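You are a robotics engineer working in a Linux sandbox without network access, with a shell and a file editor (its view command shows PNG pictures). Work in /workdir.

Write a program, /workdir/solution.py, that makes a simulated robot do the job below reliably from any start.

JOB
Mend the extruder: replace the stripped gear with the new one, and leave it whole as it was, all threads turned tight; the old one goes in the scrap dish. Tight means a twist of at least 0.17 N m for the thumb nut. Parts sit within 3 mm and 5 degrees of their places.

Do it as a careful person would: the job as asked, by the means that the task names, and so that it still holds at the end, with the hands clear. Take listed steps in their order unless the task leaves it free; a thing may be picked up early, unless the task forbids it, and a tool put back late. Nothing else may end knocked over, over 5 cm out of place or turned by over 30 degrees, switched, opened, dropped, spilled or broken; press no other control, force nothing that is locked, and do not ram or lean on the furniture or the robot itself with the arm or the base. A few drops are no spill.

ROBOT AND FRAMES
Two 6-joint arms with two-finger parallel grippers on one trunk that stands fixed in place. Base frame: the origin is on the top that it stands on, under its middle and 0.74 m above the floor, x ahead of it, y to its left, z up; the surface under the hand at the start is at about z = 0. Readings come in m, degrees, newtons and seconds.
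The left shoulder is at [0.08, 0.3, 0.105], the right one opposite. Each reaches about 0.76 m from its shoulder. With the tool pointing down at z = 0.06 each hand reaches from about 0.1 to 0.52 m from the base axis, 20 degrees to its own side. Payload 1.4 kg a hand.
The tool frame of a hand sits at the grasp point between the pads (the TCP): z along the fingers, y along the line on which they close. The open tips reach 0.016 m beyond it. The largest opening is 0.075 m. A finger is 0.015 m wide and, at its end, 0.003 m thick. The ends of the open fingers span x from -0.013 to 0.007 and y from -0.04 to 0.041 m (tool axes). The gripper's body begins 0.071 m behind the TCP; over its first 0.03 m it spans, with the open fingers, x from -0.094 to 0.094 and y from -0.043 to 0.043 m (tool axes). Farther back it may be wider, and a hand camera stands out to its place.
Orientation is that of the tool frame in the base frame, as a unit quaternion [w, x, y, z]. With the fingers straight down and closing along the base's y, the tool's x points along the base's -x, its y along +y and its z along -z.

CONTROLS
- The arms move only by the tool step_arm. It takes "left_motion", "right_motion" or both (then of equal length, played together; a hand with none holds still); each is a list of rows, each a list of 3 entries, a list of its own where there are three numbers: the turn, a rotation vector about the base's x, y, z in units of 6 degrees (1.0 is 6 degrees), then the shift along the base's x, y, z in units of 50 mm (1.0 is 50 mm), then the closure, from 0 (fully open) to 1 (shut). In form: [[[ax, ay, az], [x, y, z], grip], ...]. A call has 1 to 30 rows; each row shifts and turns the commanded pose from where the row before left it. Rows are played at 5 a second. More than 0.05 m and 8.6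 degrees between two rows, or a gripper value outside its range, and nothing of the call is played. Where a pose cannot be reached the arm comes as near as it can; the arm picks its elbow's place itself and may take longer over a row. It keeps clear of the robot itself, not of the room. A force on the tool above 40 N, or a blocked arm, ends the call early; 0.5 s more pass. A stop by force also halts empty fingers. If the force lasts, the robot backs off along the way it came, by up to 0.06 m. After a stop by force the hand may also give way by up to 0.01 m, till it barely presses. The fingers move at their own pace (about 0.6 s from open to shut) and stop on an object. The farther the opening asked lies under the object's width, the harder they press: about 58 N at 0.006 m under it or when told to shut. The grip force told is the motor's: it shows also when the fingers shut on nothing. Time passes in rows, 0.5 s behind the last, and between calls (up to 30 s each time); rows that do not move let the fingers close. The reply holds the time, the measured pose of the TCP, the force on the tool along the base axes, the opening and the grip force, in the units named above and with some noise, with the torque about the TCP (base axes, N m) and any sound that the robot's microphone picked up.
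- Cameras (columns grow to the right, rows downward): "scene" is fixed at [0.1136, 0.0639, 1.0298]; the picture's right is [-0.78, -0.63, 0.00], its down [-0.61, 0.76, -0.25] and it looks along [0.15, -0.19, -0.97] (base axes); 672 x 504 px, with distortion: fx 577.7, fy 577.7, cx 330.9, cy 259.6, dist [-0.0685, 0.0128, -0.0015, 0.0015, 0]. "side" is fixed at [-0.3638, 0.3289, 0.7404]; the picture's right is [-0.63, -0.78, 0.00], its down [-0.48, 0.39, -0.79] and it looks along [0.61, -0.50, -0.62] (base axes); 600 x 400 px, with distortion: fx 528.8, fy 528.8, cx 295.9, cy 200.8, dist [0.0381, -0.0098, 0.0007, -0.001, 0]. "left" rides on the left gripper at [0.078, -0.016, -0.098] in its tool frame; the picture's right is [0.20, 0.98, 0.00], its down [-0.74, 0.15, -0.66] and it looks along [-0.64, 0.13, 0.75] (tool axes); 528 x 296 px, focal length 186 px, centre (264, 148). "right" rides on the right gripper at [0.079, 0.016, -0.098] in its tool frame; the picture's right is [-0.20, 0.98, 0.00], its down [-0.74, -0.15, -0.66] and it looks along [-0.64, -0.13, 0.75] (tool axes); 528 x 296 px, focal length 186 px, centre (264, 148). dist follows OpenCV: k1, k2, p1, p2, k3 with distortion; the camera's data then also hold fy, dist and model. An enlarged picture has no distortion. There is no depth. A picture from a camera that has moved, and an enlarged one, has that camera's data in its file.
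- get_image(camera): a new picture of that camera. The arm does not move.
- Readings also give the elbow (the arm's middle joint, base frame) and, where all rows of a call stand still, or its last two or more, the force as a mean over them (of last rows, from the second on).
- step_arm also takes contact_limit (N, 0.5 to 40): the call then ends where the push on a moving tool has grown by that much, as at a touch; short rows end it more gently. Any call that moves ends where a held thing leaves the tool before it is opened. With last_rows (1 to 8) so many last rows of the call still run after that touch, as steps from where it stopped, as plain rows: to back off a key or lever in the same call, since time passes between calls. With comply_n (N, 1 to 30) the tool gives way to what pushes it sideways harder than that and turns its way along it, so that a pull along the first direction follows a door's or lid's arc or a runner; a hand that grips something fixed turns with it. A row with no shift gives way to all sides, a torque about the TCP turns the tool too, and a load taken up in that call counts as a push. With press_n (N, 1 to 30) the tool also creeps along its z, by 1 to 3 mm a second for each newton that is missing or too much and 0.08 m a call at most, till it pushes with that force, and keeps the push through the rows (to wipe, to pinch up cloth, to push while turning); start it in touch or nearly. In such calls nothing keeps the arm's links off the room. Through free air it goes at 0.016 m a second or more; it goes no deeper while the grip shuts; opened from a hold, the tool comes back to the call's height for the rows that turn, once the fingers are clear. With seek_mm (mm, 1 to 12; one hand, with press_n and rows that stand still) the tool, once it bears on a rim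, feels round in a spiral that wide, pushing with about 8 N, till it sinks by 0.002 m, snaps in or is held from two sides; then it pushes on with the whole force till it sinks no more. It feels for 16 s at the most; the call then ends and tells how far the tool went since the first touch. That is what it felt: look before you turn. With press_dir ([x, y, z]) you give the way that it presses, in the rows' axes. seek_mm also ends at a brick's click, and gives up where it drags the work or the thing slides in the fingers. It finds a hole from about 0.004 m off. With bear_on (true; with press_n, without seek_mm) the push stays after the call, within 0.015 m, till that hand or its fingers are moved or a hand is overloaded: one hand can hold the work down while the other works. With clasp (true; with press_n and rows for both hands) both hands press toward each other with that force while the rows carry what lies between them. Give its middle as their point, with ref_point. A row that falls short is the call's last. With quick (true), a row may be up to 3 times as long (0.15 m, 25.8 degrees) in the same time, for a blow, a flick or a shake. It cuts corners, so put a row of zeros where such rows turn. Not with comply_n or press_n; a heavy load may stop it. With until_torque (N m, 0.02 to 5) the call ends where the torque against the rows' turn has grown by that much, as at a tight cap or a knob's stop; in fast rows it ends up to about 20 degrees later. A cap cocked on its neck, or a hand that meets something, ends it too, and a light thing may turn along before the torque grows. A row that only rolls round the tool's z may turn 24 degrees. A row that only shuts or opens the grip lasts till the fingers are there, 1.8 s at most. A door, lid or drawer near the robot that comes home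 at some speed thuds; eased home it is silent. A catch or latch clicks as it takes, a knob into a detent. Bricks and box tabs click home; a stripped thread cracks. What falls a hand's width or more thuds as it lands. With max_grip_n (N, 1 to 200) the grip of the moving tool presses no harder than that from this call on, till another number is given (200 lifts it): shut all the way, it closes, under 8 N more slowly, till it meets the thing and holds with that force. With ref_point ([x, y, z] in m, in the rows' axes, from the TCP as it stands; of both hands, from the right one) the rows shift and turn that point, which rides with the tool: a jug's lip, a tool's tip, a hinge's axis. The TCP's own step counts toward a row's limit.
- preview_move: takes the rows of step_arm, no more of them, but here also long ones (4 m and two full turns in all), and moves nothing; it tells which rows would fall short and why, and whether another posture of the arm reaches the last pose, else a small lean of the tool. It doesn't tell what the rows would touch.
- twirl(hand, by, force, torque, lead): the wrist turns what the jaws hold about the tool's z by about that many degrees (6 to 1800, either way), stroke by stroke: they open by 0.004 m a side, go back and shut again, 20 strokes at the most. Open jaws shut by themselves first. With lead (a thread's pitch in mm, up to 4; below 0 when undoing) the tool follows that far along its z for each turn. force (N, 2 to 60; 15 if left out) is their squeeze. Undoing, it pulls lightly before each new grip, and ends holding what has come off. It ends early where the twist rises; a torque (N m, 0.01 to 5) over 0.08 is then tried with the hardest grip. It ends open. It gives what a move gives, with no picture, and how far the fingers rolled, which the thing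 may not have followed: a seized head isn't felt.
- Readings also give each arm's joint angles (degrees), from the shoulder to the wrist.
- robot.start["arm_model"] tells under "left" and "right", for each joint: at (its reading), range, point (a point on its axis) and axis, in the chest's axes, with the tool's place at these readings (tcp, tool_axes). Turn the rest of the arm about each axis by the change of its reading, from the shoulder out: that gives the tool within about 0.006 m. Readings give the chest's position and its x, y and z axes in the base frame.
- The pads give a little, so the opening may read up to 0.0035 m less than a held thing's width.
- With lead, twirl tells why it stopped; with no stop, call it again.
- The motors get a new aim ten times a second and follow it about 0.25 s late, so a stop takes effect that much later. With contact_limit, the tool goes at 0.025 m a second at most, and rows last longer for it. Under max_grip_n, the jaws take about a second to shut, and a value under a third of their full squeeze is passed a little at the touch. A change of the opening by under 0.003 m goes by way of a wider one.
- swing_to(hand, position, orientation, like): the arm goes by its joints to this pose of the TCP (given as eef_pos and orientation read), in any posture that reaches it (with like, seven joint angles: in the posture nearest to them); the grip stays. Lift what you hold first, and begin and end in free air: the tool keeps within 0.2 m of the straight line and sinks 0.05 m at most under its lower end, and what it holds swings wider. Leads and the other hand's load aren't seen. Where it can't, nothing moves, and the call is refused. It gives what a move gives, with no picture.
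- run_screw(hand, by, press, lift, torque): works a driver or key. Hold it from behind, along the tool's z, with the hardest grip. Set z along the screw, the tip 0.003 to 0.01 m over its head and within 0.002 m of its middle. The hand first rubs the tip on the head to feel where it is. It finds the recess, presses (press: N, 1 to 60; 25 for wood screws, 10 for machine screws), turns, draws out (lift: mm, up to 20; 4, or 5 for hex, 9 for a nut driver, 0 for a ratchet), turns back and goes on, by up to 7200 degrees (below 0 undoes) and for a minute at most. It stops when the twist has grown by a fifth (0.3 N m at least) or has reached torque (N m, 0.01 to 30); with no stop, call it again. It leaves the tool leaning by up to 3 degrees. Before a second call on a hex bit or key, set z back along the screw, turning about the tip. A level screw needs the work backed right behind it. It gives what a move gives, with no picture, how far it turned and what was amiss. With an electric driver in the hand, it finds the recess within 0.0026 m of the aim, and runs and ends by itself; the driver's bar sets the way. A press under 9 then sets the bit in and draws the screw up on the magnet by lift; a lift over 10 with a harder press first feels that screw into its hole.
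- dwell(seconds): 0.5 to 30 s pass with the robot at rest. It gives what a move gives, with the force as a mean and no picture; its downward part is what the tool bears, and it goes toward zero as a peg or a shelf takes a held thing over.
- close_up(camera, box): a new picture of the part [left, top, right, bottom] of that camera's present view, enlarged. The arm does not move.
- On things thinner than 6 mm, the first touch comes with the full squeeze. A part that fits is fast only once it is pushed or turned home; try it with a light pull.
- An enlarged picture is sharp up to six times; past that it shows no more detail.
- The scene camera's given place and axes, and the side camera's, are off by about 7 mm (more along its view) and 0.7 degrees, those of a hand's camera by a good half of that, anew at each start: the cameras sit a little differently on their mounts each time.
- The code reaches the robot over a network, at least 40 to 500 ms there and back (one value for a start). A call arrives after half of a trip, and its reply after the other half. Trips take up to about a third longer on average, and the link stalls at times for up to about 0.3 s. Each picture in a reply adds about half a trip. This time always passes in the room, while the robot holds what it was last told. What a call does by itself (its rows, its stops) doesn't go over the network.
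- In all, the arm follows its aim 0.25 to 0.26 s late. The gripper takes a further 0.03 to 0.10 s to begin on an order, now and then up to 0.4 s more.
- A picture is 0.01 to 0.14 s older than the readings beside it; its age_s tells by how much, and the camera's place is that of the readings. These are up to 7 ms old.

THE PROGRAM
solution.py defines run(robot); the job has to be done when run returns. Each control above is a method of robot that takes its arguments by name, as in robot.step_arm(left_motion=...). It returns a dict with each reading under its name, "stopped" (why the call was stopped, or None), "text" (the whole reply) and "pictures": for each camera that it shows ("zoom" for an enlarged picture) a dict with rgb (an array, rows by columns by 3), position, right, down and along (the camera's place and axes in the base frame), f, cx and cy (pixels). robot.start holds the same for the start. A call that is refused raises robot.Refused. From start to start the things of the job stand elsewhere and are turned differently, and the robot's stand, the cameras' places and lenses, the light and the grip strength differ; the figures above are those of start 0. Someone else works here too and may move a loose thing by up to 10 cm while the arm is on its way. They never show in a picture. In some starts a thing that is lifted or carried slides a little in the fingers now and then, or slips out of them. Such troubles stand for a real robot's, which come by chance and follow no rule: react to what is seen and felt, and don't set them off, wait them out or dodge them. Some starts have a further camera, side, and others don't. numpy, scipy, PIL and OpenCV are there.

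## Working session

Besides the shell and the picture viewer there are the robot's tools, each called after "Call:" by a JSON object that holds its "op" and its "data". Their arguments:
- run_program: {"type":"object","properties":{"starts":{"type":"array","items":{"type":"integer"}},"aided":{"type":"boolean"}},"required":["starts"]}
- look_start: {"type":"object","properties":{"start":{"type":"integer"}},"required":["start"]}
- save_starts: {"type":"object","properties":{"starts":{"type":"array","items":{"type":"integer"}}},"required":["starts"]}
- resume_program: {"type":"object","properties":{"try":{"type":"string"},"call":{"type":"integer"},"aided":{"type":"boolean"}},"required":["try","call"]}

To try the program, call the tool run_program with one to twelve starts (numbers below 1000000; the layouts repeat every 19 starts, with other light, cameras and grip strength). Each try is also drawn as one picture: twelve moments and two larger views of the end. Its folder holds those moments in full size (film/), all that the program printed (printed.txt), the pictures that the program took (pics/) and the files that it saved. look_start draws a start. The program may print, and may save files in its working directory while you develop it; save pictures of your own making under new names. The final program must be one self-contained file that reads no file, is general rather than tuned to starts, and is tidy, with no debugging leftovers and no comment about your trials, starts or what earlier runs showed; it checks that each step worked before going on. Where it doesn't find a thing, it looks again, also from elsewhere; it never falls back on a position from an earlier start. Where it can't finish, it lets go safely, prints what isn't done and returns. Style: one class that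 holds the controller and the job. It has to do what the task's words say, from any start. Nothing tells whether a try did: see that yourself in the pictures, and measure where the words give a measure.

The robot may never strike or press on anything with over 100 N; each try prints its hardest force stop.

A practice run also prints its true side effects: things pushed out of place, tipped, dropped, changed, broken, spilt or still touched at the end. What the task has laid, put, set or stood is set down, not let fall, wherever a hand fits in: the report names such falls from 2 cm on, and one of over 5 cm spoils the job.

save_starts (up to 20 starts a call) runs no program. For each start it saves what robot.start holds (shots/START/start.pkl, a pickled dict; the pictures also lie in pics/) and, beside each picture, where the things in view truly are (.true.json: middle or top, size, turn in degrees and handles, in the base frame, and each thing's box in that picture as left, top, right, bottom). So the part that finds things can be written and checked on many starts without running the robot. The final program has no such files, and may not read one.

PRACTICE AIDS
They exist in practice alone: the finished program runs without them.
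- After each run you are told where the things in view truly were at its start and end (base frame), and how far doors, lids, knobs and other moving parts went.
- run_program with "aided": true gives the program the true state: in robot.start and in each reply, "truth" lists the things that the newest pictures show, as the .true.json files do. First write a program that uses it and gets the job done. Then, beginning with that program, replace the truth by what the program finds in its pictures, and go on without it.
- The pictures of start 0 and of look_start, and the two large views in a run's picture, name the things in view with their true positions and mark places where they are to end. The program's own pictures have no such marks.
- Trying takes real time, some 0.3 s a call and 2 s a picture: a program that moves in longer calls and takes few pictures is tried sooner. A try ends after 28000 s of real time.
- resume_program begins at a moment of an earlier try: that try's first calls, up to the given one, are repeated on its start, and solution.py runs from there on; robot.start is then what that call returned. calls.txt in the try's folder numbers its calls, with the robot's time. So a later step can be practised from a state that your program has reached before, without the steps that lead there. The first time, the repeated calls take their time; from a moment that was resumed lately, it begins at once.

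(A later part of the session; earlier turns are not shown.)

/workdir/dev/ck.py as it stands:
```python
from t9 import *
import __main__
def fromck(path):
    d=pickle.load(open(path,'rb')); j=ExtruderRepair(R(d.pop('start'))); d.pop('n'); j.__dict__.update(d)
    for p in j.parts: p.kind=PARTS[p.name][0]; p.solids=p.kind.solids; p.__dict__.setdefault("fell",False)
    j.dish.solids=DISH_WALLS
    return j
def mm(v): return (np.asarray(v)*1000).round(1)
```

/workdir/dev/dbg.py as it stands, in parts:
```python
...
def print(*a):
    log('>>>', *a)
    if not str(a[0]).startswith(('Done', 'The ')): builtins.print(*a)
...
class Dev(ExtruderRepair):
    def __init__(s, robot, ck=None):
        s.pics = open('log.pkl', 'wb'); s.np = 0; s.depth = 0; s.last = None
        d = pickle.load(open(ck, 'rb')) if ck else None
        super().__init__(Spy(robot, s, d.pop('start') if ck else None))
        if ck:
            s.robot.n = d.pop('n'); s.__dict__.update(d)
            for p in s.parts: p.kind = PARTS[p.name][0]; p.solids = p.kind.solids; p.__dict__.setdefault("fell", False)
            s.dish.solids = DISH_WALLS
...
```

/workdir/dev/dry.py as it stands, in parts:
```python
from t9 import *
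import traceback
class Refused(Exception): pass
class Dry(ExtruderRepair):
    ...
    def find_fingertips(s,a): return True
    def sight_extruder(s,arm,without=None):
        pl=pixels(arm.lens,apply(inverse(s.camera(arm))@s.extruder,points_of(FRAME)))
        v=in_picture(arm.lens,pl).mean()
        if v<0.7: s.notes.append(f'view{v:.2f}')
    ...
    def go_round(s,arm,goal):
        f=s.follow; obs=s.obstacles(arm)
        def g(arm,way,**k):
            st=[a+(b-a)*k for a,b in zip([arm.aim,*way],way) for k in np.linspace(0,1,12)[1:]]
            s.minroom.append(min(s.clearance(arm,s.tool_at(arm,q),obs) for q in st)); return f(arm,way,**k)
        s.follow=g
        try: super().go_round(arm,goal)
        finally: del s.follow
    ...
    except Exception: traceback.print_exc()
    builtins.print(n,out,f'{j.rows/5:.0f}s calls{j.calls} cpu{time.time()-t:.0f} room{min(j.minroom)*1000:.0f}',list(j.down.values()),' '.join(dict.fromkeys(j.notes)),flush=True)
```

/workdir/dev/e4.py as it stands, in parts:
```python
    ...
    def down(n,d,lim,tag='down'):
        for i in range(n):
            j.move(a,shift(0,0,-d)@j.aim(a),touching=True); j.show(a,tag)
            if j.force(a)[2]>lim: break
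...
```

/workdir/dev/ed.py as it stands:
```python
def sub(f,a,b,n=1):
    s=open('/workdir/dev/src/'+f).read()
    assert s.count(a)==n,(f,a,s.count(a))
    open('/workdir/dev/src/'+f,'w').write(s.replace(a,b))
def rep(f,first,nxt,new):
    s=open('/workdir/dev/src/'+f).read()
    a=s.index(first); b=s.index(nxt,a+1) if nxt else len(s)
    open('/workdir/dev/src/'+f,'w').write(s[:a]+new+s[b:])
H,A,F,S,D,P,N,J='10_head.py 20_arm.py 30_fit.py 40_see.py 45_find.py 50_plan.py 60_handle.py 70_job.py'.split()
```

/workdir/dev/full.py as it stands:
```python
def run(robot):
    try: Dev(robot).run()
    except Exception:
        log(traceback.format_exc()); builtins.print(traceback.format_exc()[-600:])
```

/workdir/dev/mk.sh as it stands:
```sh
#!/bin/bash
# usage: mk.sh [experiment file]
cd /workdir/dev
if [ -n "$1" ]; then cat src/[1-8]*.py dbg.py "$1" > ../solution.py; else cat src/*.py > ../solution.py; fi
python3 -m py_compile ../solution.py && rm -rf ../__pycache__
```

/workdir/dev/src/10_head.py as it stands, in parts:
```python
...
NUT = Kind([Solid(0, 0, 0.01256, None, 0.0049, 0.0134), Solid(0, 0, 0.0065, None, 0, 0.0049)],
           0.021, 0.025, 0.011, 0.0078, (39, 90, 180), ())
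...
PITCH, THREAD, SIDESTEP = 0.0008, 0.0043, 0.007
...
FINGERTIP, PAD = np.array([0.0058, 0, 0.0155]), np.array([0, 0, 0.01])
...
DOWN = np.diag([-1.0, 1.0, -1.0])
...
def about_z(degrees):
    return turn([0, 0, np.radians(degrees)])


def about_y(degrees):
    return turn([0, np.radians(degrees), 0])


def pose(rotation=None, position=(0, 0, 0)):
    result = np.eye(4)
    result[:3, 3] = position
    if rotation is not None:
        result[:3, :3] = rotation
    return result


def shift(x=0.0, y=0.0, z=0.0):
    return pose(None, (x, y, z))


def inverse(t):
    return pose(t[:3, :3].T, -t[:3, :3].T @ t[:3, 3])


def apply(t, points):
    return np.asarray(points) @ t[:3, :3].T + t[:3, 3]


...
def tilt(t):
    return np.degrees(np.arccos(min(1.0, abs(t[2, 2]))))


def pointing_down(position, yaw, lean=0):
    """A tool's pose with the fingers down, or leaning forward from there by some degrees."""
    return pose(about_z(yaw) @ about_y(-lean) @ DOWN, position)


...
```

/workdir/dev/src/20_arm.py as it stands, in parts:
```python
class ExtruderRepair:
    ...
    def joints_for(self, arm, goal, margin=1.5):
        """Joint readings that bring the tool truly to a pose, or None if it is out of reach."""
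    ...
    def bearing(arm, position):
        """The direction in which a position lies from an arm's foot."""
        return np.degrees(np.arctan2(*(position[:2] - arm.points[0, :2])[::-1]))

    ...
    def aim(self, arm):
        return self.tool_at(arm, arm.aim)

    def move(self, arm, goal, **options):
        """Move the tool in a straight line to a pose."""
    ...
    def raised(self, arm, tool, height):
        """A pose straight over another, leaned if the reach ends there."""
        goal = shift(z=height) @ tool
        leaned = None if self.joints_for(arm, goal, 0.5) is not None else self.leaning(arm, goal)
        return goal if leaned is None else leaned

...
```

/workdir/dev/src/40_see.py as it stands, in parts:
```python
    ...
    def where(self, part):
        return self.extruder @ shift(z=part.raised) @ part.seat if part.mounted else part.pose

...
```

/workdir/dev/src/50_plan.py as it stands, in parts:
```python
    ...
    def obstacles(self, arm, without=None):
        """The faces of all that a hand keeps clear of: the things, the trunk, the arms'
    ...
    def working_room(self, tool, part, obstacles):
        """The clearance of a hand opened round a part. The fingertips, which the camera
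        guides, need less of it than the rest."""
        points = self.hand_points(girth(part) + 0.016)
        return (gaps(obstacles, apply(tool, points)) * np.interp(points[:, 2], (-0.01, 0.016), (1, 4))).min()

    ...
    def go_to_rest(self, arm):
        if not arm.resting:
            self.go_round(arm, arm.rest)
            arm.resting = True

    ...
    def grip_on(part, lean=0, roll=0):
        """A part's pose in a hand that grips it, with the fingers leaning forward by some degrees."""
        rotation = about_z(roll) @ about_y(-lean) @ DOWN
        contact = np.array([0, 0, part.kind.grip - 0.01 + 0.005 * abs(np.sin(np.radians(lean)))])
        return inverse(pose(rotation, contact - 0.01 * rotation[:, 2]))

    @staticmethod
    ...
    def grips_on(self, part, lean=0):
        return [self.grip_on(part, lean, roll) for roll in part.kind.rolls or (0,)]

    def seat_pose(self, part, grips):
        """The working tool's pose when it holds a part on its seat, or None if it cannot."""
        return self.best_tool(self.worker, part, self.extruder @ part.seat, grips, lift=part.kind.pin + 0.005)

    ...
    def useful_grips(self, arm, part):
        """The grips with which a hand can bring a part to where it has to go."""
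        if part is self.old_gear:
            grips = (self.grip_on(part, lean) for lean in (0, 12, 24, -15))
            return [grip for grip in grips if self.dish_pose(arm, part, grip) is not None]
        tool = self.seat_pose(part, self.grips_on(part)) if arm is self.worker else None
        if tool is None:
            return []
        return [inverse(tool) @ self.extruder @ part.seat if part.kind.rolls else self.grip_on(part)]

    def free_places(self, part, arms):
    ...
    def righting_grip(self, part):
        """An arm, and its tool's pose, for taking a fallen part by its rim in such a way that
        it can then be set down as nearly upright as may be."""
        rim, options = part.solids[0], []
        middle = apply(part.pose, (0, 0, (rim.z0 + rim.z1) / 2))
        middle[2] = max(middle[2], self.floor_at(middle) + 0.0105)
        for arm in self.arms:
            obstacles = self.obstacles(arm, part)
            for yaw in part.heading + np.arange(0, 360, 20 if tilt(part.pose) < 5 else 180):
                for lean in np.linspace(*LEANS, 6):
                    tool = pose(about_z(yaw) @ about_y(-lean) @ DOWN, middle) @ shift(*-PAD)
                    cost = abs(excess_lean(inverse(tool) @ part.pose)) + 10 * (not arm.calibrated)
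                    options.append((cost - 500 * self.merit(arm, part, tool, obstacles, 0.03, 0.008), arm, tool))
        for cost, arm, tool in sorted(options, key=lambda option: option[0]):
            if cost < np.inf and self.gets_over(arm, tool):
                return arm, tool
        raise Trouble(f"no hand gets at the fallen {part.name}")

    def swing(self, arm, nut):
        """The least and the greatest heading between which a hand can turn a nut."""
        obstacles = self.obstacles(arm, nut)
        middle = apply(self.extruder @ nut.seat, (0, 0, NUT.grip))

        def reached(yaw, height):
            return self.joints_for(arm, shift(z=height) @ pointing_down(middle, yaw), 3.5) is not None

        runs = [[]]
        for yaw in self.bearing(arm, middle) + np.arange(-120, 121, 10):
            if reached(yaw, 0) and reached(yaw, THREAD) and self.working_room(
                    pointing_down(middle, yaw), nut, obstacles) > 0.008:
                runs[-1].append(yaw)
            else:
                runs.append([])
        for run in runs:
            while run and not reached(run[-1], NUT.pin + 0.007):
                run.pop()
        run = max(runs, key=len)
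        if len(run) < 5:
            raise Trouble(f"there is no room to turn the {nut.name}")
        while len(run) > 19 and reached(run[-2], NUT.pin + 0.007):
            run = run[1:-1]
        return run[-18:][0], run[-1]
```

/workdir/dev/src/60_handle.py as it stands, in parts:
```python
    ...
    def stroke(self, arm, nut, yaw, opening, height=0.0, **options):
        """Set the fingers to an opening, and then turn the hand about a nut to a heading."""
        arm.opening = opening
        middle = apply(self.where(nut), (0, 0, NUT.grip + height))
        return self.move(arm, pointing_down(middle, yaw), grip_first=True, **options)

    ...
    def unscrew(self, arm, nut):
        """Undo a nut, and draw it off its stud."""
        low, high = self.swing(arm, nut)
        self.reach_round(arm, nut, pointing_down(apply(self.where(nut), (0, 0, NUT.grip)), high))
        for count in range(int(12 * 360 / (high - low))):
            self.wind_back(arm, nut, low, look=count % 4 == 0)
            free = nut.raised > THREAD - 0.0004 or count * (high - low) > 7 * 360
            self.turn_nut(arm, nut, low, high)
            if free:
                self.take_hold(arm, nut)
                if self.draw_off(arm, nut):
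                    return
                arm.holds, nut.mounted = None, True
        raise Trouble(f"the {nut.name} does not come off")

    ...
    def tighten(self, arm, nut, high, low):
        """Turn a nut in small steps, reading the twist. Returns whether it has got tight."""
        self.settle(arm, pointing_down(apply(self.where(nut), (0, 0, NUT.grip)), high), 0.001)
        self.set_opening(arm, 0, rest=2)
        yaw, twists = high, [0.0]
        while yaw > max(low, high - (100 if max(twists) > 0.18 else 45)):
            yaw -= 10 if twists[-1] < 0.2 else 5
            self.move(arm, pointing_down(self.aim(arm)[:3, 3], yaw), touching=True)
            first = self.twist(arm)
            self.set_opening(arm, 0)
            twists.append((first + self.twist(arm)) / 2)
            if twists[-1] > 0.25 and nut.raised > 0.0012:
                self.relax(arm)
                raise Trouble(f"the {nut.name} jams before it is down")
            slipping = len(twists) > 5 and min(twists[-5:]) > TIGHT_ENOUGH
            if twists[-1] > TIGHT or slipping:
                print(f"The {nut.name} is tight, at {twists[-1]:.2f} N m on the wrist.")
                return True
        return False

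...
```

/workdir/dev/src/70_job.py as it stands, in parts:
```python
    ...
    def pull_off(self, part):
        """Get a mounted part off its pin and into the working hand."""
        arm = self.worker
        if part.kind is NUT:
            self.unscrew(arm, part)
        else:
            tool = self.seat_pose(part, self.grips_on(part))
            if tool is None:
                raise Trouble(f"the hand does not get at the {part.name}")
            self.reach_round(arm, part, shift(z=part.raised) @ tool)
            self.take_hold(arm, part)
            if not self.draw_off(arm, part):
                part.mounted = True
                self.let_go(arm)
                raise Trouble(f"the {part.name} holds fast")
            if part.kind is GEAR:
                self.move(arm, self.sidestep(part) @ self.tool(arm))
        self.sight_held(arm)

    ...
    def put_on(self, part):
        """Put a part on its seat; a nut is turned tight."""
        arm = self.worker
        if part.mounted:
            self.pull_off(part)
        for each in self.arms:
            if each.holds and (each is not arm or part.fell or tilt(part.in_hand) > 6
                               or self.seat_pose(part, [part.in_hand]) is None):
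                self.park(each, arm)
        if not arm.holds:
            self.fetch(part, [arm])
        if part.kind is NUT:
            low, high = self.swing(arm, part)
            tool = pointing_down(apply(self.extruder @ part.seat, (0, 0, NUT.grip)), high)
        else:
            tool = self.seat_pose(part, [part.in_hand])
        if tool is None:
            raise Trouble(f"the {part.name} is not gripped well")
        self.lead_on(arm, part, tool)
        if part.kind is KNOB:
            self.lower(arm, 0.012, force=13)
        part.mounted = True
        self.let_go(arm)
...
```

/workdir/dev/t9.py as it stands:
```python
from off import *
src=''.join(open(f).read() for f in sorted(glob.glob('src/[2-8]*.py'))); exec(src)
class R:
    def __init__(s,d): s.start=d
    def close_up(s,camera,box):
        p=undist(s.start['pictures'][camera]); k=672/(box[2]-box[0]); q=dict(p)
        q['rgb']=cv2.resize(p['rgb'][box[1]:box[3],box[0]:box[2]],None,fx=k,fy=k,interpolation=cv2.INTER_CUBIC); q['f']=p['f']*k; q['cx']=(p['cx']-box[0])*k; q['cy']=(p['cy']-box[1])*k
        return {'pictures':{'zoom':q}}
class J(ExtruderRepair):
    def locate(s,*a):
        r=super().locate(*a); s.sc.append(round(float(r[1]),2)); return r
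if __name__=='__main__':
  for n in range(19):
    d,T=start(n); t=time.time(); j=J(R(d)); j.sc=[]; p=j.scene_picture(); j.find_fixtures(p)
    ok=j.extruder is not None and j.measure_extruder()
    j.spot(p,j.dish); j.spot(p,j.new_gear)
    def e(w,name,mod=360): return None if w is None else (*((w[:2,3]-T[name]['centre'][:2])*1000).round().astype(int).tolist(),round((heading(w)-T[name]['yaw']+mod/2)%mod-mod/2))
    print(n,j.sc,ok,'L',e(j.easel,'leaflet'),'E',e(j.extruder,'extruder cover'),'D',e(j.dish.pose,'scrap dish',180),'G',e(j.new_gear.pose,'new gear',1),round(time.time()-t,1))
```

```bash
cd /workdir/dev; python3 - <<'E'
from ed import *
sub(P,"""        rotation = about_z(roll) @ about_y(-lean) @ DOWN
        contact = np.array([0, 0, part.kind.grip - 0.01 + 0.005 * abs(np.sin(np.radians(lean)))])
        return inverse(pose(rotation, contact - 0.01 * rotation[:, 2]))
""","""        contact = 0, 0, part.kind.grip - PAD[2] + 0.005 * abs(np.sin(np.radians(lean)))
        return inverse(pointing_down(contact, roll, lean) @ shift(*-PAD))
""")
sub(P,"tool = pose(about_z(yaw) @ about_y(-lean) @ DOWN, middle) @ shift(*-PAD)","tool = pointing_down(middle, yaw, lean) @ shift(*-PAD)")
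sub(P,"self.go_round(arm, arm.rest)\n","self.go_round(arm, self.raised(arm, arm.rest, 0))\n")
sub(P,"""    def seat_pose(self, part, grips):
        \"\"\"The working tool's pose when it holds a part on its seat, or None if it cannot.\"\"\"
        return""","""    def choose_lean(self, part):
        \"\"\"Note how far the fingers have to lean for the working hand to lift a part off its pin.\"\"\"
        top = apply(self.extruder @ part.seat, (0, 0, part.kind.grip + part.kind.pin + 0.012))
        tools = {lean: pointing_down(top, self.bearing(self.worker, top), lean) for lean in (0, 4, 8, 12)}
        part.lean = next((lean for lean in tools if self.joints_for(self.worker, tools[lean], 3) is not None), 16)

    def seat_pose(self, part, grips):
        \"\"\"The working tool's pose when it holds a part on its seat, or None if it cannot.\"\"\"
        return""")
sub(P,"""        tool = self.seat_pose(part, self.grips_on(part)) if arm is self.worker else None
        if tool is None:
            return []
        return [inverse(tool) @ self.extruder @ part.seat if part.kind.rolls else self.grip_on(part)]
""","""        self.choose_lean(part)
        tool = self.seat_pose(part, self.grips_on(part, part.lean)) if arm is self.worker else None
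        return [] if tool is None else [inverse(tool) @ self.extruder @ part.seat]
""")
sub(P,"""    def swing(self, arm, nut):""","""    def round_nut(self, nut, yaw, height):
        \"\"\"The tool's pose at a heading round a nut that is some height over its seat.\"\"\"
        return pointing_down(apply(self.extruder @ nut.seat, (0, 0, NUT.grip + height)), yaw, nut.lean)

    def swing(self, arm, nut):""")
sub(P,"""        middle = apply(self.extruder @ nut.seat, (0, 0, NUT.grip))

        def reached(yaw, height):
            return self.joints_for(arm, shift(z=height) @ pointing_down(middle, yaw), 3.5) is not None

        runs = [[]]
        for yaw in self.bearing(arm, middle) + np.arange(-120, 121, 10):
            if reached(yaw, 0) and reached(yaw, THREAD) and self.working_room(
                    pointing_down(middle, yaw), nut, obstacles) > 0.008:
""","""
        def reached(yaw, height):
            return self.joints_for(arm, self.round_nut(nut, yaw, height), 3.5) is not None

        runs = [[]]
        for yaw in self.bearing(arm, (self.extruder @ nut.seat)[:3, 3]) + np.arange(-120, 121, 10):
            if reached(yaw, 0) and reached(yaw, THREAD) and self.working_room(
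                    self.round_nut(nut, yaw, 0), nut, obstacles) > 0.008:
""")
sub(N,"""        middle = apply(self.where(nut), (0, 0, NUT.grip + height))
        return self.move(arm, pointing_down(middle, yaw), grip_first=True, **options)""","""        return self.move(arm, self.round_nut(nut, yaw, nut.raised + height), grip_first=True, **options)""")
sub(N,"pointing_down(apply(self.where(nut), (0, 0, NUT.grip)), high)","self.round_nut(nut, high, nut.raised)",2)
sub(N,"pointing_down(self.aim(arm)[:3, 3], yaw)","pointing_down(self.aim(arm)[:3, 3], yaw, nut.lean)")
sub(J,"""        arm = self.worker
        if part.kind is NUT:
            self.unscrew(arm, part)
        else:
            tool = self.seat_pose(part, self.grips_on(part))""","""        arm = self.worker
        self.choose_lean(part)
        if part.kind is NUT:
            self.unscrew(arm, part)
        else:
            tool = self.seat_pose(part, self.grips_on(part, part.lean))""")
sub(J,"tilt(part.in_hand) > 6\n","abs(tilt(part.in_hand) - part.lean) > 6\n")
sub(J,"""            low, high = self.swing(arm, part)
            tool = pointing_down(apply(self.extruder @ part.seat, (0, 0, NUT.grip)), high)
""","""            tool = self.round_nut(part, self.swing(arm, part)[1], 0)
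""")
s=open('dry.py').read()
s=s.replace("    def sight_extruder(s,arm,without=None):\n","    def sight_extruder(s,arm,without=None):\n        arm.errors[3]=np.radians(float(os.environ.get('J4',0))); arm.errors[5]=np.radians(float(os.environ.get('J6',0)))\n").replace("import traceback","import traceback,os").replace("list(j.down.values())","list(j.down.values()),[p.lean for p in j.parts]")
open('dry.py','w').write(s)
s=open('dbg.py').read().replace('p.__dict__.setdefault("fell", False)','p.__dict__.setdefault("fell", False); p.__dict__.setdefault("lean", 0)'); open('dbg.py','w').write(s)
s=open('ck.py').read().replace('p.__dict__.setdefault("fell",False)','p.__dict__.setdefault("fell",False); p.__dict__.setdefault("lean",0)'); open('ck.py','w').write(s)
E
grep -n -A3 "^def pointing_down" src/10_head.py
export OMP_NUM_THREADS=1 OPENBLAS_NUM_THREADS=1; (J4=-7 timeout 520 python3 dry.py 5 0 7 16 17 11 > /tmp/d1.txt 2>&1 &) ; J4=-2 timeout 520 python3 dry.py 5 0 7 16 17 11 > /tmp/d2.txt 2>&1; sleep 30; cat /tmp/d1.txt /tmp/d2.txt | cut -c1-330
```

```text
162:def pointing_down(position, yaw, lean=0):
163-    """A tool's pose with the fingers down, or leaning forward from there by some degrees."""
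164-    return pose(about_z(yaw) @ about_y(-lean) @ DOWN, position)
165-
5 [] 751s calls361 cpu143 room5 ['sw170', 'sw130'] [4, 4, 8, 4, 4, 4] l:feed@[12, 12] cam0.100 cam0.099 l:first@[22, 18] l:second@[26, 22] l:cover@[24, 34] l:stripped@[14, -2] view0.68 r:stripped@[20, -23]
0 [] 715s calls355 cpu69 room6 ['sw170', 'sw130'] [4, 4, 8, 4, 4, 4] l:feed@[10, 12] l:first@[26, 30] l:second@[34, 30] l:cover@[24, 20] l:stripped@[14, -2] l:stripped@[22, -13]
7 [] 686s calls328 cpu64 room6 ['sw170', 'sw170'] [4, 4, 4, 4, 0, 0] l:feed@[8, 12] view0.68 view0.69 l:first@[24, 40] l:second@[32, 40] l:cover@[28, 30] l:stripped@[23, -6]
16 ['Trouble: there is no room to turn the first thumb nut.'] 46s calls24 cpu18 room8 [] [4, 4, 0, 4, 0, 0] cam0.097 l:feed@[20, 42]
17 [] 680s calls328 cpu60 room6 ['sw170', 'sw170'] [4, 4, 4, 4, 0, 0] l:feed@[20, 42] view0.68 l:first@[34, 42] l:second@[18, 0] l:cover@[24, 32] l:stripped@[10, 9]
11 [] 765s calls376 cpu84 room6 ['sw170', 'sw130'] [4, 4, 8, 4, 4, 4] l:feed@[10, 12] l:first@[26, 30] l:second@[34, 30] l:cover@[24, 20] l:stripped@[14, -2] l:stripped@[31, -9] view0.68 cam0.099 r:new@[14, -10]
5 [] 753s calls349 cpu165 room5 ['sw170', 'sw170'] [0, 0, 4, 0, 0, 0] l:feed@[22, 18] l:first@[8, 12] l:second@[36, 42] l:cover@[24, 34] l:stripped@[14, -2] r:stripped@[20, -23]
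0 [] 690s calls328 cpu76 room6 ['sw170', 'sw170'] [0, 0, 4, 0, 0, 0] l:feed@[8, 12] l:first@[26, 30] l:second@[34, 30] l:cover@[24, 20] l:stripped@[22, -13]
7 [] 691s calls328 cpu74 room6 ['sw170', 'sw170'] [0, 0, 0, 0, 0, 0] l:feed@[24, 40] view0.68 view0.69 l:first@[32, 40] l:second@[14, 2] l:cover@[26, 30] l:stripped@[23, -6]
16 [] 761s calls389 cpu137 room6 ['sw70', 'sw170'] [0, 0, 0, 0, 0, 0] l:feed@[30, 20] l:first@[20, 42] l:second@[14, -4] l:cover@[26, 34] l:stripped@[10, 9]
17 [] 683s calls329 cpu64 room6 ['sw170', 'sw170'] [0, 0, 0, 0, 0, 0] l:feed@[34, 40] l:first@[20, 42] l:second@[18, 0] l:cover@[24, 30] l:stripped@[10, 9]
```

```bash
cd /workdir/dev; cat > /tmp/a.py <<'E'
import sys,glob; sys.path.insert(0,'/workdir/dev')
from ck import *
j=fromck('/workdir/runs/019_start16/ck_153.pkl'); a=j.worker; nut=j.nuts[0]; a.errors[:]=0
j.extruder=pose(about_z(-90),(.185,.13,0)); nut.pose=None
obs=j.obstacles(a,nut)
for nut.lean in (0,4,8):
  print('lean',nut.lean)
  for r in np.arange(-120,121,20):
    yaw=j.bearing(a,(j.extruder@nut.seat)[:3,3])+r
    print(r,[ (lambda q:None if q is None else np.degrees(q).round(0).astype(int).tolist())(j.joints_for(a,j.round_nut(nut,yaw,h),-10)) for h in (0,NUT.pin+0.007)],mm(j.working_room(j.round_nut(nut,yaw,0),nut,obs)))
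E
python3 /tmp/a.py
```

```text
lean 0
-120 [[57, -27, 128, 79, 90, -105], [57, -27, 123, 83, 90, -105]] 6.2
-100 [[57, -23, 126, 78, 90, -85], [57, -23, 122, 82, 90, -85]] 17.8
-80 [[56, -20, 124, 76, 90, -66], [56, -20, 119, 80, 90, -66]] 17.8
-60 [[54, -17, 122, 75, 90, -49], [54, -17, 118, 79, 90, -49]] 20.0
-40 [[50, -15, 120, 75, 90, -32], [50, -15, 116, 79, 90, -32]] 8.5
-20 [[46, -13, 119, 74, 90, -16], [46, -13, 115, 78, 90, -16]] -8.7
0 [[42, -13, 119, 74, 90, 0], [42, -13, 115, 78, 90, 0]] -4.5
20 [[38, -13, 119, 74, 90, 16], [38, -13, 115, 78, 90, 16]] -8.3
40 [[34, -15, 120, 75, 90, 32], [34, -15, 116, 79, 90, 32]] 8.0
60 [[31, -17, 122, 75, 90, 49], [31, -17, 117, 79, 90, 49]] 20.0
80 [[29, -20, 124, 76, 90, 66], [29, -20, 119, 80, 90, 66]] 20.0
100 [[27, -23, 126, 78, 90, 85], [27, -23, 121, 82, 90, 85]] 20.0
120 [[28, -27, 128, 79, 90, 105], [28, -27, 123, 83, 90, 105]] 6.4
lean 4
-120 [[53, -26, 126, 81, 86, -110], [53, -25, 122, 85, 86, -110]] 6.0
-100 [[53, -24, 125, 78, 86, -89], [53, -23, 121, 82, 86, -89]] 18.3
-80 [[53, -21, 124, 76, 86, -70], [53, -21, 120, 80, 86, -70]] 18.3
-60 [[51, -19, 123, 74, 87, -51], [51, -19, 119, 78, 87, -51]] 18.3
-40 [[48, -18, 122, 73, 88, -34], [48, -18, 118, 77, 88, -34]] 5.2
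-20 [[46, -17, 121, 72, 89, -17], [46, -17, 117, 76, 89, -17]] -16.8
0 [[42, -17, 121, 72, 90, 0], [42, -17, 117, 76, 90, 0]] -13.0
20 [[39, -17, 121, 72, 91, 17], [39, -17, 117, 76, 91, 17]] -16.1
40 [[36, -18, 122, 73, 92, 34], [36, -18, 118, 77, 92, 34]] 5.5
60 [[34, -19, 123, 74, 93, 51], [34, -19, 118, 78, 93, 51]] 18.3
80 [[32, -21, 124, 76, 94, 70], [32, -21, 120, 80, 94, 70]] 18.3
100 [[31, -24, 125, 78, 94, 89], [31, -23, 121, 82, 94, 89]] 18.3
120 [[32, -26, 126, 81, 94, 110], [32, -25, 122, 85, 94, 110]] 6.5
lean 8
-120 [[49, -24, 125, 82, 83, -114], [49, -24, 121, 86, 83, -114]] 5.9
-100 [[49, -23, 125, 79, 82, -93], [49, -23, 120, 83, 82, -93]] 17.0
-80 [[49, -23, 124, 76, 82, -73], [49, -22, 120, 80, 82, -73]] 17.0
-60 [[48, -22, 124, 73, 84, -54], [48, -21, 120, 77, 84, -54]] 17.0
-40 [[46, -21, 123, 71, 85, -36], [46, -21, 119, 75, 85, -36]] 2.1
-20 [[45, -21, 123, 70, 88, -18], [45, -20, 119, 74, 88, -18]] -24.4
0 [[42, -21, 123, 69, 90, 0], [42, -20, 119, 73, 90, 0]] -20.9
20 [[40, -21, 123, 70, 92, 18], [40, -20, 119, 74, 92, 18]] -23.5
40 [[38, -21, 123, 71, 95, 36], [38, -21, 119, 75, 95, 36]] 3.1
60 [[37, -22, 124, 73, 96, 54], [37, -21, 120, 77, 96, 54]] 17.0
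80 [[36, -22, 124, 76, 98, 73], [36, -22, 120, 80, 98, 73]] 17.0
100 [[35, -23, 125, 79, 98, 93], [35, -23, 120, 83, 98, 93]] 17.0
120 [[36, -24, 125, 82, 97, 114], [36, -24, 121, 86, 97, 114]] 6.7
```

```bash
cd /workdir/dev; python3 - <<'E'
from ed import *
sub(P,"""            return self.joints_for(arm, self.round_nut(nut, yaw, height), 3.5) is not None
""","""            return self.joints_for(arm, self.round_nut(nut, yaw, height), 1.5 if height else 3.5) is not None
""")
sub(P,"if len(run) < 5:","if len(run) < 4:")
E
export OMP_NUM_THREADS=1 OPENBLAS_NUM_THREADS=1; (J4=-7 timeout 520 python3 dry.py 16 15 > /tmp/d1.txt 2>&1 &) ; J4=5 J6=7 timeout 520 python3 dry.py 16 15 > /tmp/d2.txt 2>&1; sleep 30; cat /tmp/d1.txt /tmp/d2.txt | cut -c1-330; ./mk.sh full.py
```

```text
16 [] 823s calls466 cpu163 room6 ['sw40', 'sw170'] [4, 4, 4, 4, 0, 0] cam0.097 l:feed@[20, 42] cam0.096 l:first@[34, 38] l:second@[30, 18] l:cover@[26, 30] l:stripped@[10, 9]
15 [] 703s calls332 cpu61 room6 ['sw170', 'sw150'] [4, 4, 8, 4, 4, 4] l:feed@[34, 40] view0.68 view0.69 l:first@[20, 18] cam0.100 cam0.098 l:second@[20, 42] cam0.097 cam0.099 l:cover@[24, 30] l:stripped@[13, -10]
16 [] 753s calls389 cpu115 room6 ['sw70', 'sw170'] [0, 0, 0, 0, 0, 0] l:feed@[30, 20] l:first@[20, 42] l:second@[14, -4] l:cover@[26, 34] l:stripped@[10, 7]
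15 [] 708s calls328 cpu96 room6 ['sw170', 'sw170'] [0, 0, 0, 0, 0, 0] l:feed@[20, 18] l:first@[34, 40] l:second@[20, 42] l:cover@[24, 30] l:stripped@[13, -10]
```

Call:
{"op": "run_program", "data": {"starts": [119,126,127,128,132,130,116,143], "aided": true}}

```text
start 119: the program ran to its end; ended at 3033 s after 1536 calls; force stops 0; side effects: none; picture: runs/021_start119/film.png
truly, at the start (base frame, m): new gear middle [0.18, -0.123, 0.01], turned -168.0 degrees; extruder cover middle [0.235, 0.03, 0.087], turned -90.0 degrees; thumb nut middle [0.235, 0.086, 0.099], turned -90.0 degrees; thumb nut middle [0.235, -0.026, 0.099], turned -90.0 degrees; feed knob middle [0.235, 0.039, 0.103], turned -90.0 degrees; stripped gear middle [0.235, 0.015, 0.069], turned -90.0 degrees; scrap top [0.181, -0.228, 0.004], turned -175.0 degrees; leaflet middle [0.404, 0.119, 0.133], turned -96.0 degrees; scrap dish middle [0.181, -0.228, 0.013], turned -175.0 degrees; filament spool middle [0.615, -0.51, 0.033], turned 144.0 degrees; stock carton middle [0.615, 0.55, 0.055], turned -95.0 degrees
truly, at the end (base frame, m): new gear middle [0.235, 0.015, 0.069], turned 125.0 degrees; extruder cover middle [0.235, 0.029, 0.087], turned -91.0 degrees; thumb nut middle [0.235, 0.086, 0.099], turned -100.0 degrees; thumb nut middle [0.235, -0.026, 0.099], turned 6.0 degrees; feed knob middle [0.235, 0.039, 0.103], turned -91.0 degrees; stripped gear middle [0.181, -0.225, 0.014], turned -105.0 degrees; scrap top [0.181, -0.228, 0.004], turned -175.0 degrees; scrap dish middle [0.181, -0.228, 0.013], turned -175.0 degrees; leaflet middle [0.404, 0.119, 0.133], turned -96.0 degrees; filament spool middle [0.615, -0.51, 0.033], turned 144.0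 degrees; stock carton middle [0.615, 0.55, 0.055], turned -95.0 degrees
Trouble: the second thumb nut jams before it is down.
Trouble: the second thumb nut jams before it is down.
Trouble: the second thumb nut jams before it is down.
Trouble: the second thumb nut jams before it is down.
Trouble: the second thumb nut jams before it is down.
Trouble: the second thumb nut jams before it is down.
Trouble: the second thumb nut jams before it is down.

start 126: the program ran to its end; ended at 306 s after 162 calls; force stops 0; side effects: none; picture: runs/021_start126/film.png
truly, at the start (base frame, m): new gear middle [0.251, -0.07, 0.01], turned 38.0 degrees; extruder cover middle [0.235, 0.13, 0.087], turned -90.0 degrees; thumb nut middle [0.235, 0.186, 0.099], turned -90.0 degrees; thumb nut middle [0.235, 0.074, 0.099], turned -90.0 degrees; feed knob middle [0.235, 0.139, 0.103], turned -90.0 degrees; stripped gear middle [0.235, 0.115, 0.069], turned -90.0 degrees; scrap top [0.139, -0.069, 0.004], turned 66.0 degrees; leaflet middle [0.528, 0.133, 0.133], turned -107.0 degrees; filament spool middle [0.615, -0.41, 0.033], turned 144.0 degrees; scrap dish middle [0.139, -0.069, 0.013], turned 66.0 degrees; stock carton middle [0.615, 0.65, 0.055], turned -95.0 degrees
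truly, at the end (base frame, m): new gear middle [0.251, -0.07, 0.01], turned 38.0 degrees; extruder cover middle [0.235, 0.13, 0.087], turned -90.0 degrees; thumb nut middle [0.235, 0.186, 0.099], turned -90.0 degrees; thumb nut middle [0.235, 0.074, 0.099], turned -90.0 degrees; feed knob middle [0.235, 0.139, 0.103], turned -90.0 degrees; stripped gear middle [0.235, 0.115, 0.069], turned -90.0 degrees; scrap top [0.139, -0.069, 0.004], turned 66.0 degrees; scrap dish middle [0.139, -0.069, 0.013], turned 66.0 degrees; leaflet middle [0.528, 0.133, 0.133], turned -107.0 degrees; filament spool middle [0.615, -0.41, 0.033], turned 144.0 degrees
Trouble: the left camera does not make out its fingertips.
Trouble: the left camera does not make out its fingertips.
Trouble: the left camera does not make out its fingertips.
Trouble: the left camera does not make out its fingertips.
Trouble: the left camera does not make out its fingertips.
Trouble: the left camera does not make out its fingertips.
Trouble: the left camera does not make out its fingertips.
Trouble: the left camera does not make out its fingertips.
Not done: find the things; take off the feed knob; take off the first thumb nut; take off the second thumb nut; take off the cover; put the stripped gear in the scrap dish; put on the new gear; put on the cover; put on the first thumb nut; put on the second thumb nut; put on the feed knob; draw the hands clear.

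start 127: the program ran to its end; ended at 1642 s after 833 calls; force stops 0; side effects: none; picture: runs/021_start127/film.png
truly, at the start (base frame, m): new gear middle [0.351, 0.094, 0.01], turned -64.0 degrees; extruder cover middle [0.235, 0.03, 0.087], turned -90.0 degrees; thumb nut middle [0.235, 0.086, 0.099], turned -90.0 degrees; thumb nut middle [0.235, -0.026, 0.099], turned -90.0 degrees; feed knob middle [0.235, 0.039, 0.103], turned -90.0 degrees; scrap top [0.164, -0.103, 0.004], turned -123.0 degrees; leaflet middle [0.549, -0.098, 0.133], turned -103.0 degrees; filament spool middle [0.615, -0.51, 0.033], turned 144.0 degrees; scrap dish middle [0.164, -0.103, 0.013], turned -123.0 degrees; stock carton middle [0.615, 0.55, 0.055], turned -95.0 degrees
truly, at the end (base frame, m): new gear middle [0.235, 0.015, 0.069], turned -113.0 degrees; extruder cover middle [0.235, 0.031, 0.087], turned -91.0 degrees; thumb nut middle [0.235, 0.086, 0.099], turned -13.0 degrees; thumb nut middle [0.235, -0.026, 0.099], turned 150.0 degrees; feed knob middle [0.235, 0.039, 0.103], turned -89.0 degrees; stripped gear middle [0.168, -0.102, 0.014], turned -33.0 degrees; scrap top [0.164, -0.103, 0.004], turned -123.0 degrees; scrap dish middle [0.164, -0.103, 0.013], turned -123.0 degrees; leaflet middle [0.549, -0.098, 0.133], turned -103.0 degrees; stock carton middle [0.615, 0.55, 0.055], turned -95.0 degrees; filament spool middle [0.615, -0.51, 0.033], turned 144.0 degrees
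Trouble: the second thumb nut jams before it is down.
Trouble: the left hand was stopped in row 12 (left hand): the held thing left the tool; the commanded pose is now the measured one.
Trouble: the left hand was stopped in row 10 (left hand): the held thing left the tool; the commanded pose is now the measured one.
Trouble: the left hand was stopped in row 13 (left hand): the held thing left the tool; the commanded pose is now the measured one.

start 128: the program ran to its end; ended at 1038 s after 537 calls; force stops 0; side effects: none; picture: runs/021_start128/film.png
truly, at the start (base frame, m): new gear middle [0.242, -0.016, 0.01], turned 174.0 degrees; extruder cover middle [0.235, 0.13, 0.087], turned -90.0 degrees; thumb nut middle [0.235, 0.186, 0.099], turned -90.0 degrees; thumb nut middle [0.235, 0.074, 0.099], turned -90.0 degrees; feed knob middle [0.235, 0.139, 0.103], turned -90.0 degrees; stripped gear middle [0.235, 0.115, 0.069], turned -90.0 degrees; scrap top [0.245, -0.17, 0.004], turned -90.0 degrees; leaflet middle [0.463, 0.202, 0.133], turned -97.0 degrees; scrap dish middle [0.245, -0.17, 0.013], turned -90.0 degrees; filament spool middle [0.615, -0.41, 0.033], turned 144.0 degrees
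truly, at the end (base frame, m): new gear middle [0.235, 0.115, 0.069], turned 122.0 degrees; extruder cover middle [0.235, 0.13, 0.087], turned -90.0 degrees; thumb nut middle [0.235, 0.186, 0.099], turned -101.0 degrees; thumb nut middle [0.235, 0.074, 0.099], turned -111.0 degrees; feed knob middle [0.235, 0.139, 0.103], turned -88.0 degrees; stripped gear middle [0.242, -0.148, 0.014], turned -170.0 degrees; scrap top [0.245, -0.17, 0.004], turned -90.0 degrees; scrap dish middle [0.245, -0.17, 0.013], turned -90.0 degrees; leaflet middle [0.463, 0.202, 0.133], turned -97.0 degrees; filament spool middle [0.615, -0.41, 0.033], turned 144.0 degrees

start 132: the program ran to its end; ended at 1339 s after 609 calls; force stops 0; side effects: none; picture: runs/021_start132/film.png
truly, at the start (base frame, m): new gear middle [0.238, -0.049, 0.01], turned 103.0 degrees; extruder cover middle [0.185, 0.08, 0.087], turned -90.0 degrees; thumb nut middle [0.185, 0.136, 0.099], turned -90.0 degrees; thumb nut middle [0.185, 0.024, 0.099], turned -90.0 degrees; feed knob middle [0.185, 0.089, 0.103], turned -90.0 degrees; stripped gear middle [0.185, 0.065, 0.069], turned -90.0 degrees; scrap top [0.195, -0.22, 0.004], turned -90.0 degrees; scrap dish middle [0.195, -0.22, 0.013], turned -90.0 degrees; filament spool middle [0.565, -0.46, 0.033], turned 144.0 degrees; leaflet middle [0.46, 0.037, 0.133], turned -81.0 degrees; stock carton middle [0.565, 0.6, 0.055], turned -95.0 degrees
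truly, at the end (base frame, m): new gear middle [0.185, 0.065, 0.069], turned 101.0 degrees; extruder cover middle [0.186, 0.081, 0.087], turned -90.0 degrees; thumb nut middle [0.185, 0.136, 0.099], turned -99.0 degrees; thumb nut middle [0.185, 0.024, 0.099], turned 55.0 degrees; feed knob middle [0.185, 0.089, 0.103], turned -90.0 degrees; stripped gear middle [0.194, -0.218, 0.014], turned -162.0 degrees; scrap top [0.195, -0.22, 0.004], turned -90.0 degrees; scrap dish middle [0.195, -0.22, 0.013], turned -90.0 degrees; filament spool middle [0.565, -0.46, 0.033], turned 144.0 degrees; stock carton middle [0.565, 0.6, 0.055], turned -95.0 degrees; leaflet middle [0.46, 0.037, 0.133], turned -81.0 degrees

start 130: the program ran to its end; ended at 1196 s after 676 calls; force stops 0; side effects: none; picture: runs/021_start130/film.png
truly, at the start (base frame, m): new gear middle [0.314, 0.117, 0.01], turned 17.0 degrees; extruder cover middle [0.185, 0.13, 0.087], turned -90.0 degrees; thumb nut middle [0.185, 0.186, 0.099], turned -90.0 degrees; thumb nut middle [0.185, 0.074, 0.099], turned -90.0 degrees; feed knob middle [0.185, 0.139, 0.103], turned -90.0 degrees; stripped gear middle [0.185, 0.115, 0.069], turned -90.0 degrees; scrap top [0.102, 0.087, 0.004], turned -92.0 degrees; filament spool middle [0.565, -0.41, 0.033], turned 144.0 degrees; leaflet middle [0.503, 0.137, 0.133], turned -74.0 degrees; scrap dish middle [0.102, 0.087, 0.013], turned -92.0 degrees; stock carton middle [0.565, 0.65, 0.055], turned -95.0 degrees
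truly, at the end (base frame, m): new gear middle [0.185, 0.115, 0.069], turned -35.0 degrees; extruder cover middle [0.185, 0.131, 0.087], turned -90.0 degrees; thumb nut middle [0.185, 0.186, 0.099], turned -106.0 degrees; thumb nut middle [0.185, 0.074, 0.099], turned -106.0 degrees; feed knob middle [0.185, 0.139, 0.103], turned -91.0 degrees; stripped gear middle [0.104, 0.108, 0.014], turned -81.0 degrees; scrap top [0.102, 0.087, 0.004], turned -92.0 degrees; leaflet middle [0.503, 0.137, 0.133], turned -74.0 degrees; filament spool middle [0.565, -0.41, 0.033], turned 144.0 degrees; scrap dish middle [0.102, 0.087, 0.013], turned -92.0 degrees; stock carton middle [0.565, 0.65, 0.055], turned -95.0 degrees

start 116: the program ran to its end; ended at 277 s after 149 calls; force stops 0; side effects: none; picture: runs/021_start116/film.png
truly, at the start (base frame, m): new gear middle [0.117, -0.02, 0.01], turned 33.0 degrees; extruder cover middle [0.235, 0.13, 0.087], turned -90.0 degrees; thumb nut middle [0.235, 0.186, 0.099], turned -90.0 degrees; thumb nut middle [0.235, 0.074, 0.099], turned -90.0 degrees; feed knob middle [0.235, 0.139, 0.103], turned -90.0 degrees; stripped gear middle [0.235, 0.115, 0.069], turned -90.0 degrees; scrap top [0.245, -0.17, 0.004], turned -90.0 degrees; leaflet middle [0.423, 0.226, 0.133], turned -105.0 degrees; scrap dish middle [0.245, -0.17, 0.013], turned -90.0 degrees; filament spool middle [0.615, -0.41, 0.033], turned 144.0 degrees
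truly, at the end (base frame, m): new gear middle [0.117, -0.02, 0.01], turned 33.0 degrees; extruder cover middle [0.235, 0.13, 0.087], turned -90.0 degrees; thumb nut middle [0.235, 0.186, 0.099], turned -90.0 degrees; thumb nut middle [0.235, 0.074, 0.099], turned -90.0 degrees; feed knob middle [0.235, 0.139, 0.103], turned -90.0 degrees; stripped gear middle [0.235, 0.115, 0.069], turned -90.0 degrees; scrap top [0.245, -0.17, 0.004], turned -90.0 degrees; leaflet middle [0.423, 0.226, 0.133], turned -105.0 degrees; scrap dish middle [0.245, -0.17, 0.013], turned -90.0 degrees; filament spool middle [0.615, -0.41, 0.033], turned 144.0 degrees
Trouble: the extruder is nowhere to be seen.
Trouble: the extruder is nowhere to be seen.
Trouble: the extruder is nowhere to be seen.
Trouble: the extruder is nowhere to be seen.
Trouble: the extruder is nowhere to be seen.
Trouble: the extruder is nowhere to be seen.
Trouble: the extruder is nowhere to be seen.
Trouble: the extruder is nowhere to be seen.
Not done: find the things; take off the feed knob; take off the first thumb nut; take off the second thumb nut; take off the cover; put the stripped gear in the scrap dish; put on the new gear; put on the cover; put on the first thumb nut; put on the second thumb nut; put on the feed knob; draw the hands clear.

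start 143: the program ran to its end; ended at 1057 s after 569 calls; force stops 0; side effects: none; picture: runs/021_start143/film.png
truly, at the start (base frame, m): new gear middle [0.328, -0.034, 0.01], turned 149.0 degrees; extruder cover middle [0.235, 0.03, 0.087], turned -90.0 degrees; thumb nut middle [0.235, 0.086, 0.099], turned -90.0 degrees; thumb nut middle [0.235, -0.026, 0.099], turned -90.0 degrees; feed knob middle [0.235, 0.039, 0.103], turned -90.0 degrees; stripped gear middle [0.235, 0.015, 0.069], turned -90.0 degrees; scrap top [0.245, -0.27, 0.004], turned -90.0 degrees; scrap dish middle [0.245, -0.27, 0.013], turned -90.0 degrees; leaflet middle [0.561, -0.045, 0.133], turned -83.0 degrees; filament spool middle [0.615, -0.51, 0.033], turned 144.0 degrees; stock carton middle [0.615, 0.55, 0.055], turned -95.0 degrees
truly, at the end (base frame, m): extruder cover middle [0.234, 0.03, 0.087], turned -90.0 degrees; thumb nut middle [0.235, 0.086, 0.099], turned 143.0 degrees; thumb nut middle [0.235, -0.026, 0.099], turned 102.0 degrees; feed knob middle [0.086, 0.174, 0.009], turned -59.0 degrees; stripped gear middle [0.247, -0.268, 0.014], turned -99.0 degrees; scrap top [0.245, -0.27, 0.004], turned -90.0 degrees; scrap dish middle [0.245, -0.27, 0.013], turned -90.0 degrees; filament spool middle [0.615, -0.51, 0.033], turned 144.0 degrees; stock carton middle [0.615, 0.55, 0.055], turned -95.0 degrees; leaflet middle [0.561, -0.045, 0.133], turned -83.0 degrees
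Trouble: the feed knob is not where it was.
Trouble: no hand gets at the feed knob.
Trouble: no hand gets at the feed knob.
Trouble: no hand gets at the feed knob.
Trouble: no hand gets at the feed knob.
Trouble: no hand gets at the feed knob.
Trouble: no hand gets at the feed knob.
Trouble: no hand gets at the feed knob.
Not done: put on the feed knob; draw the hands clear.
```

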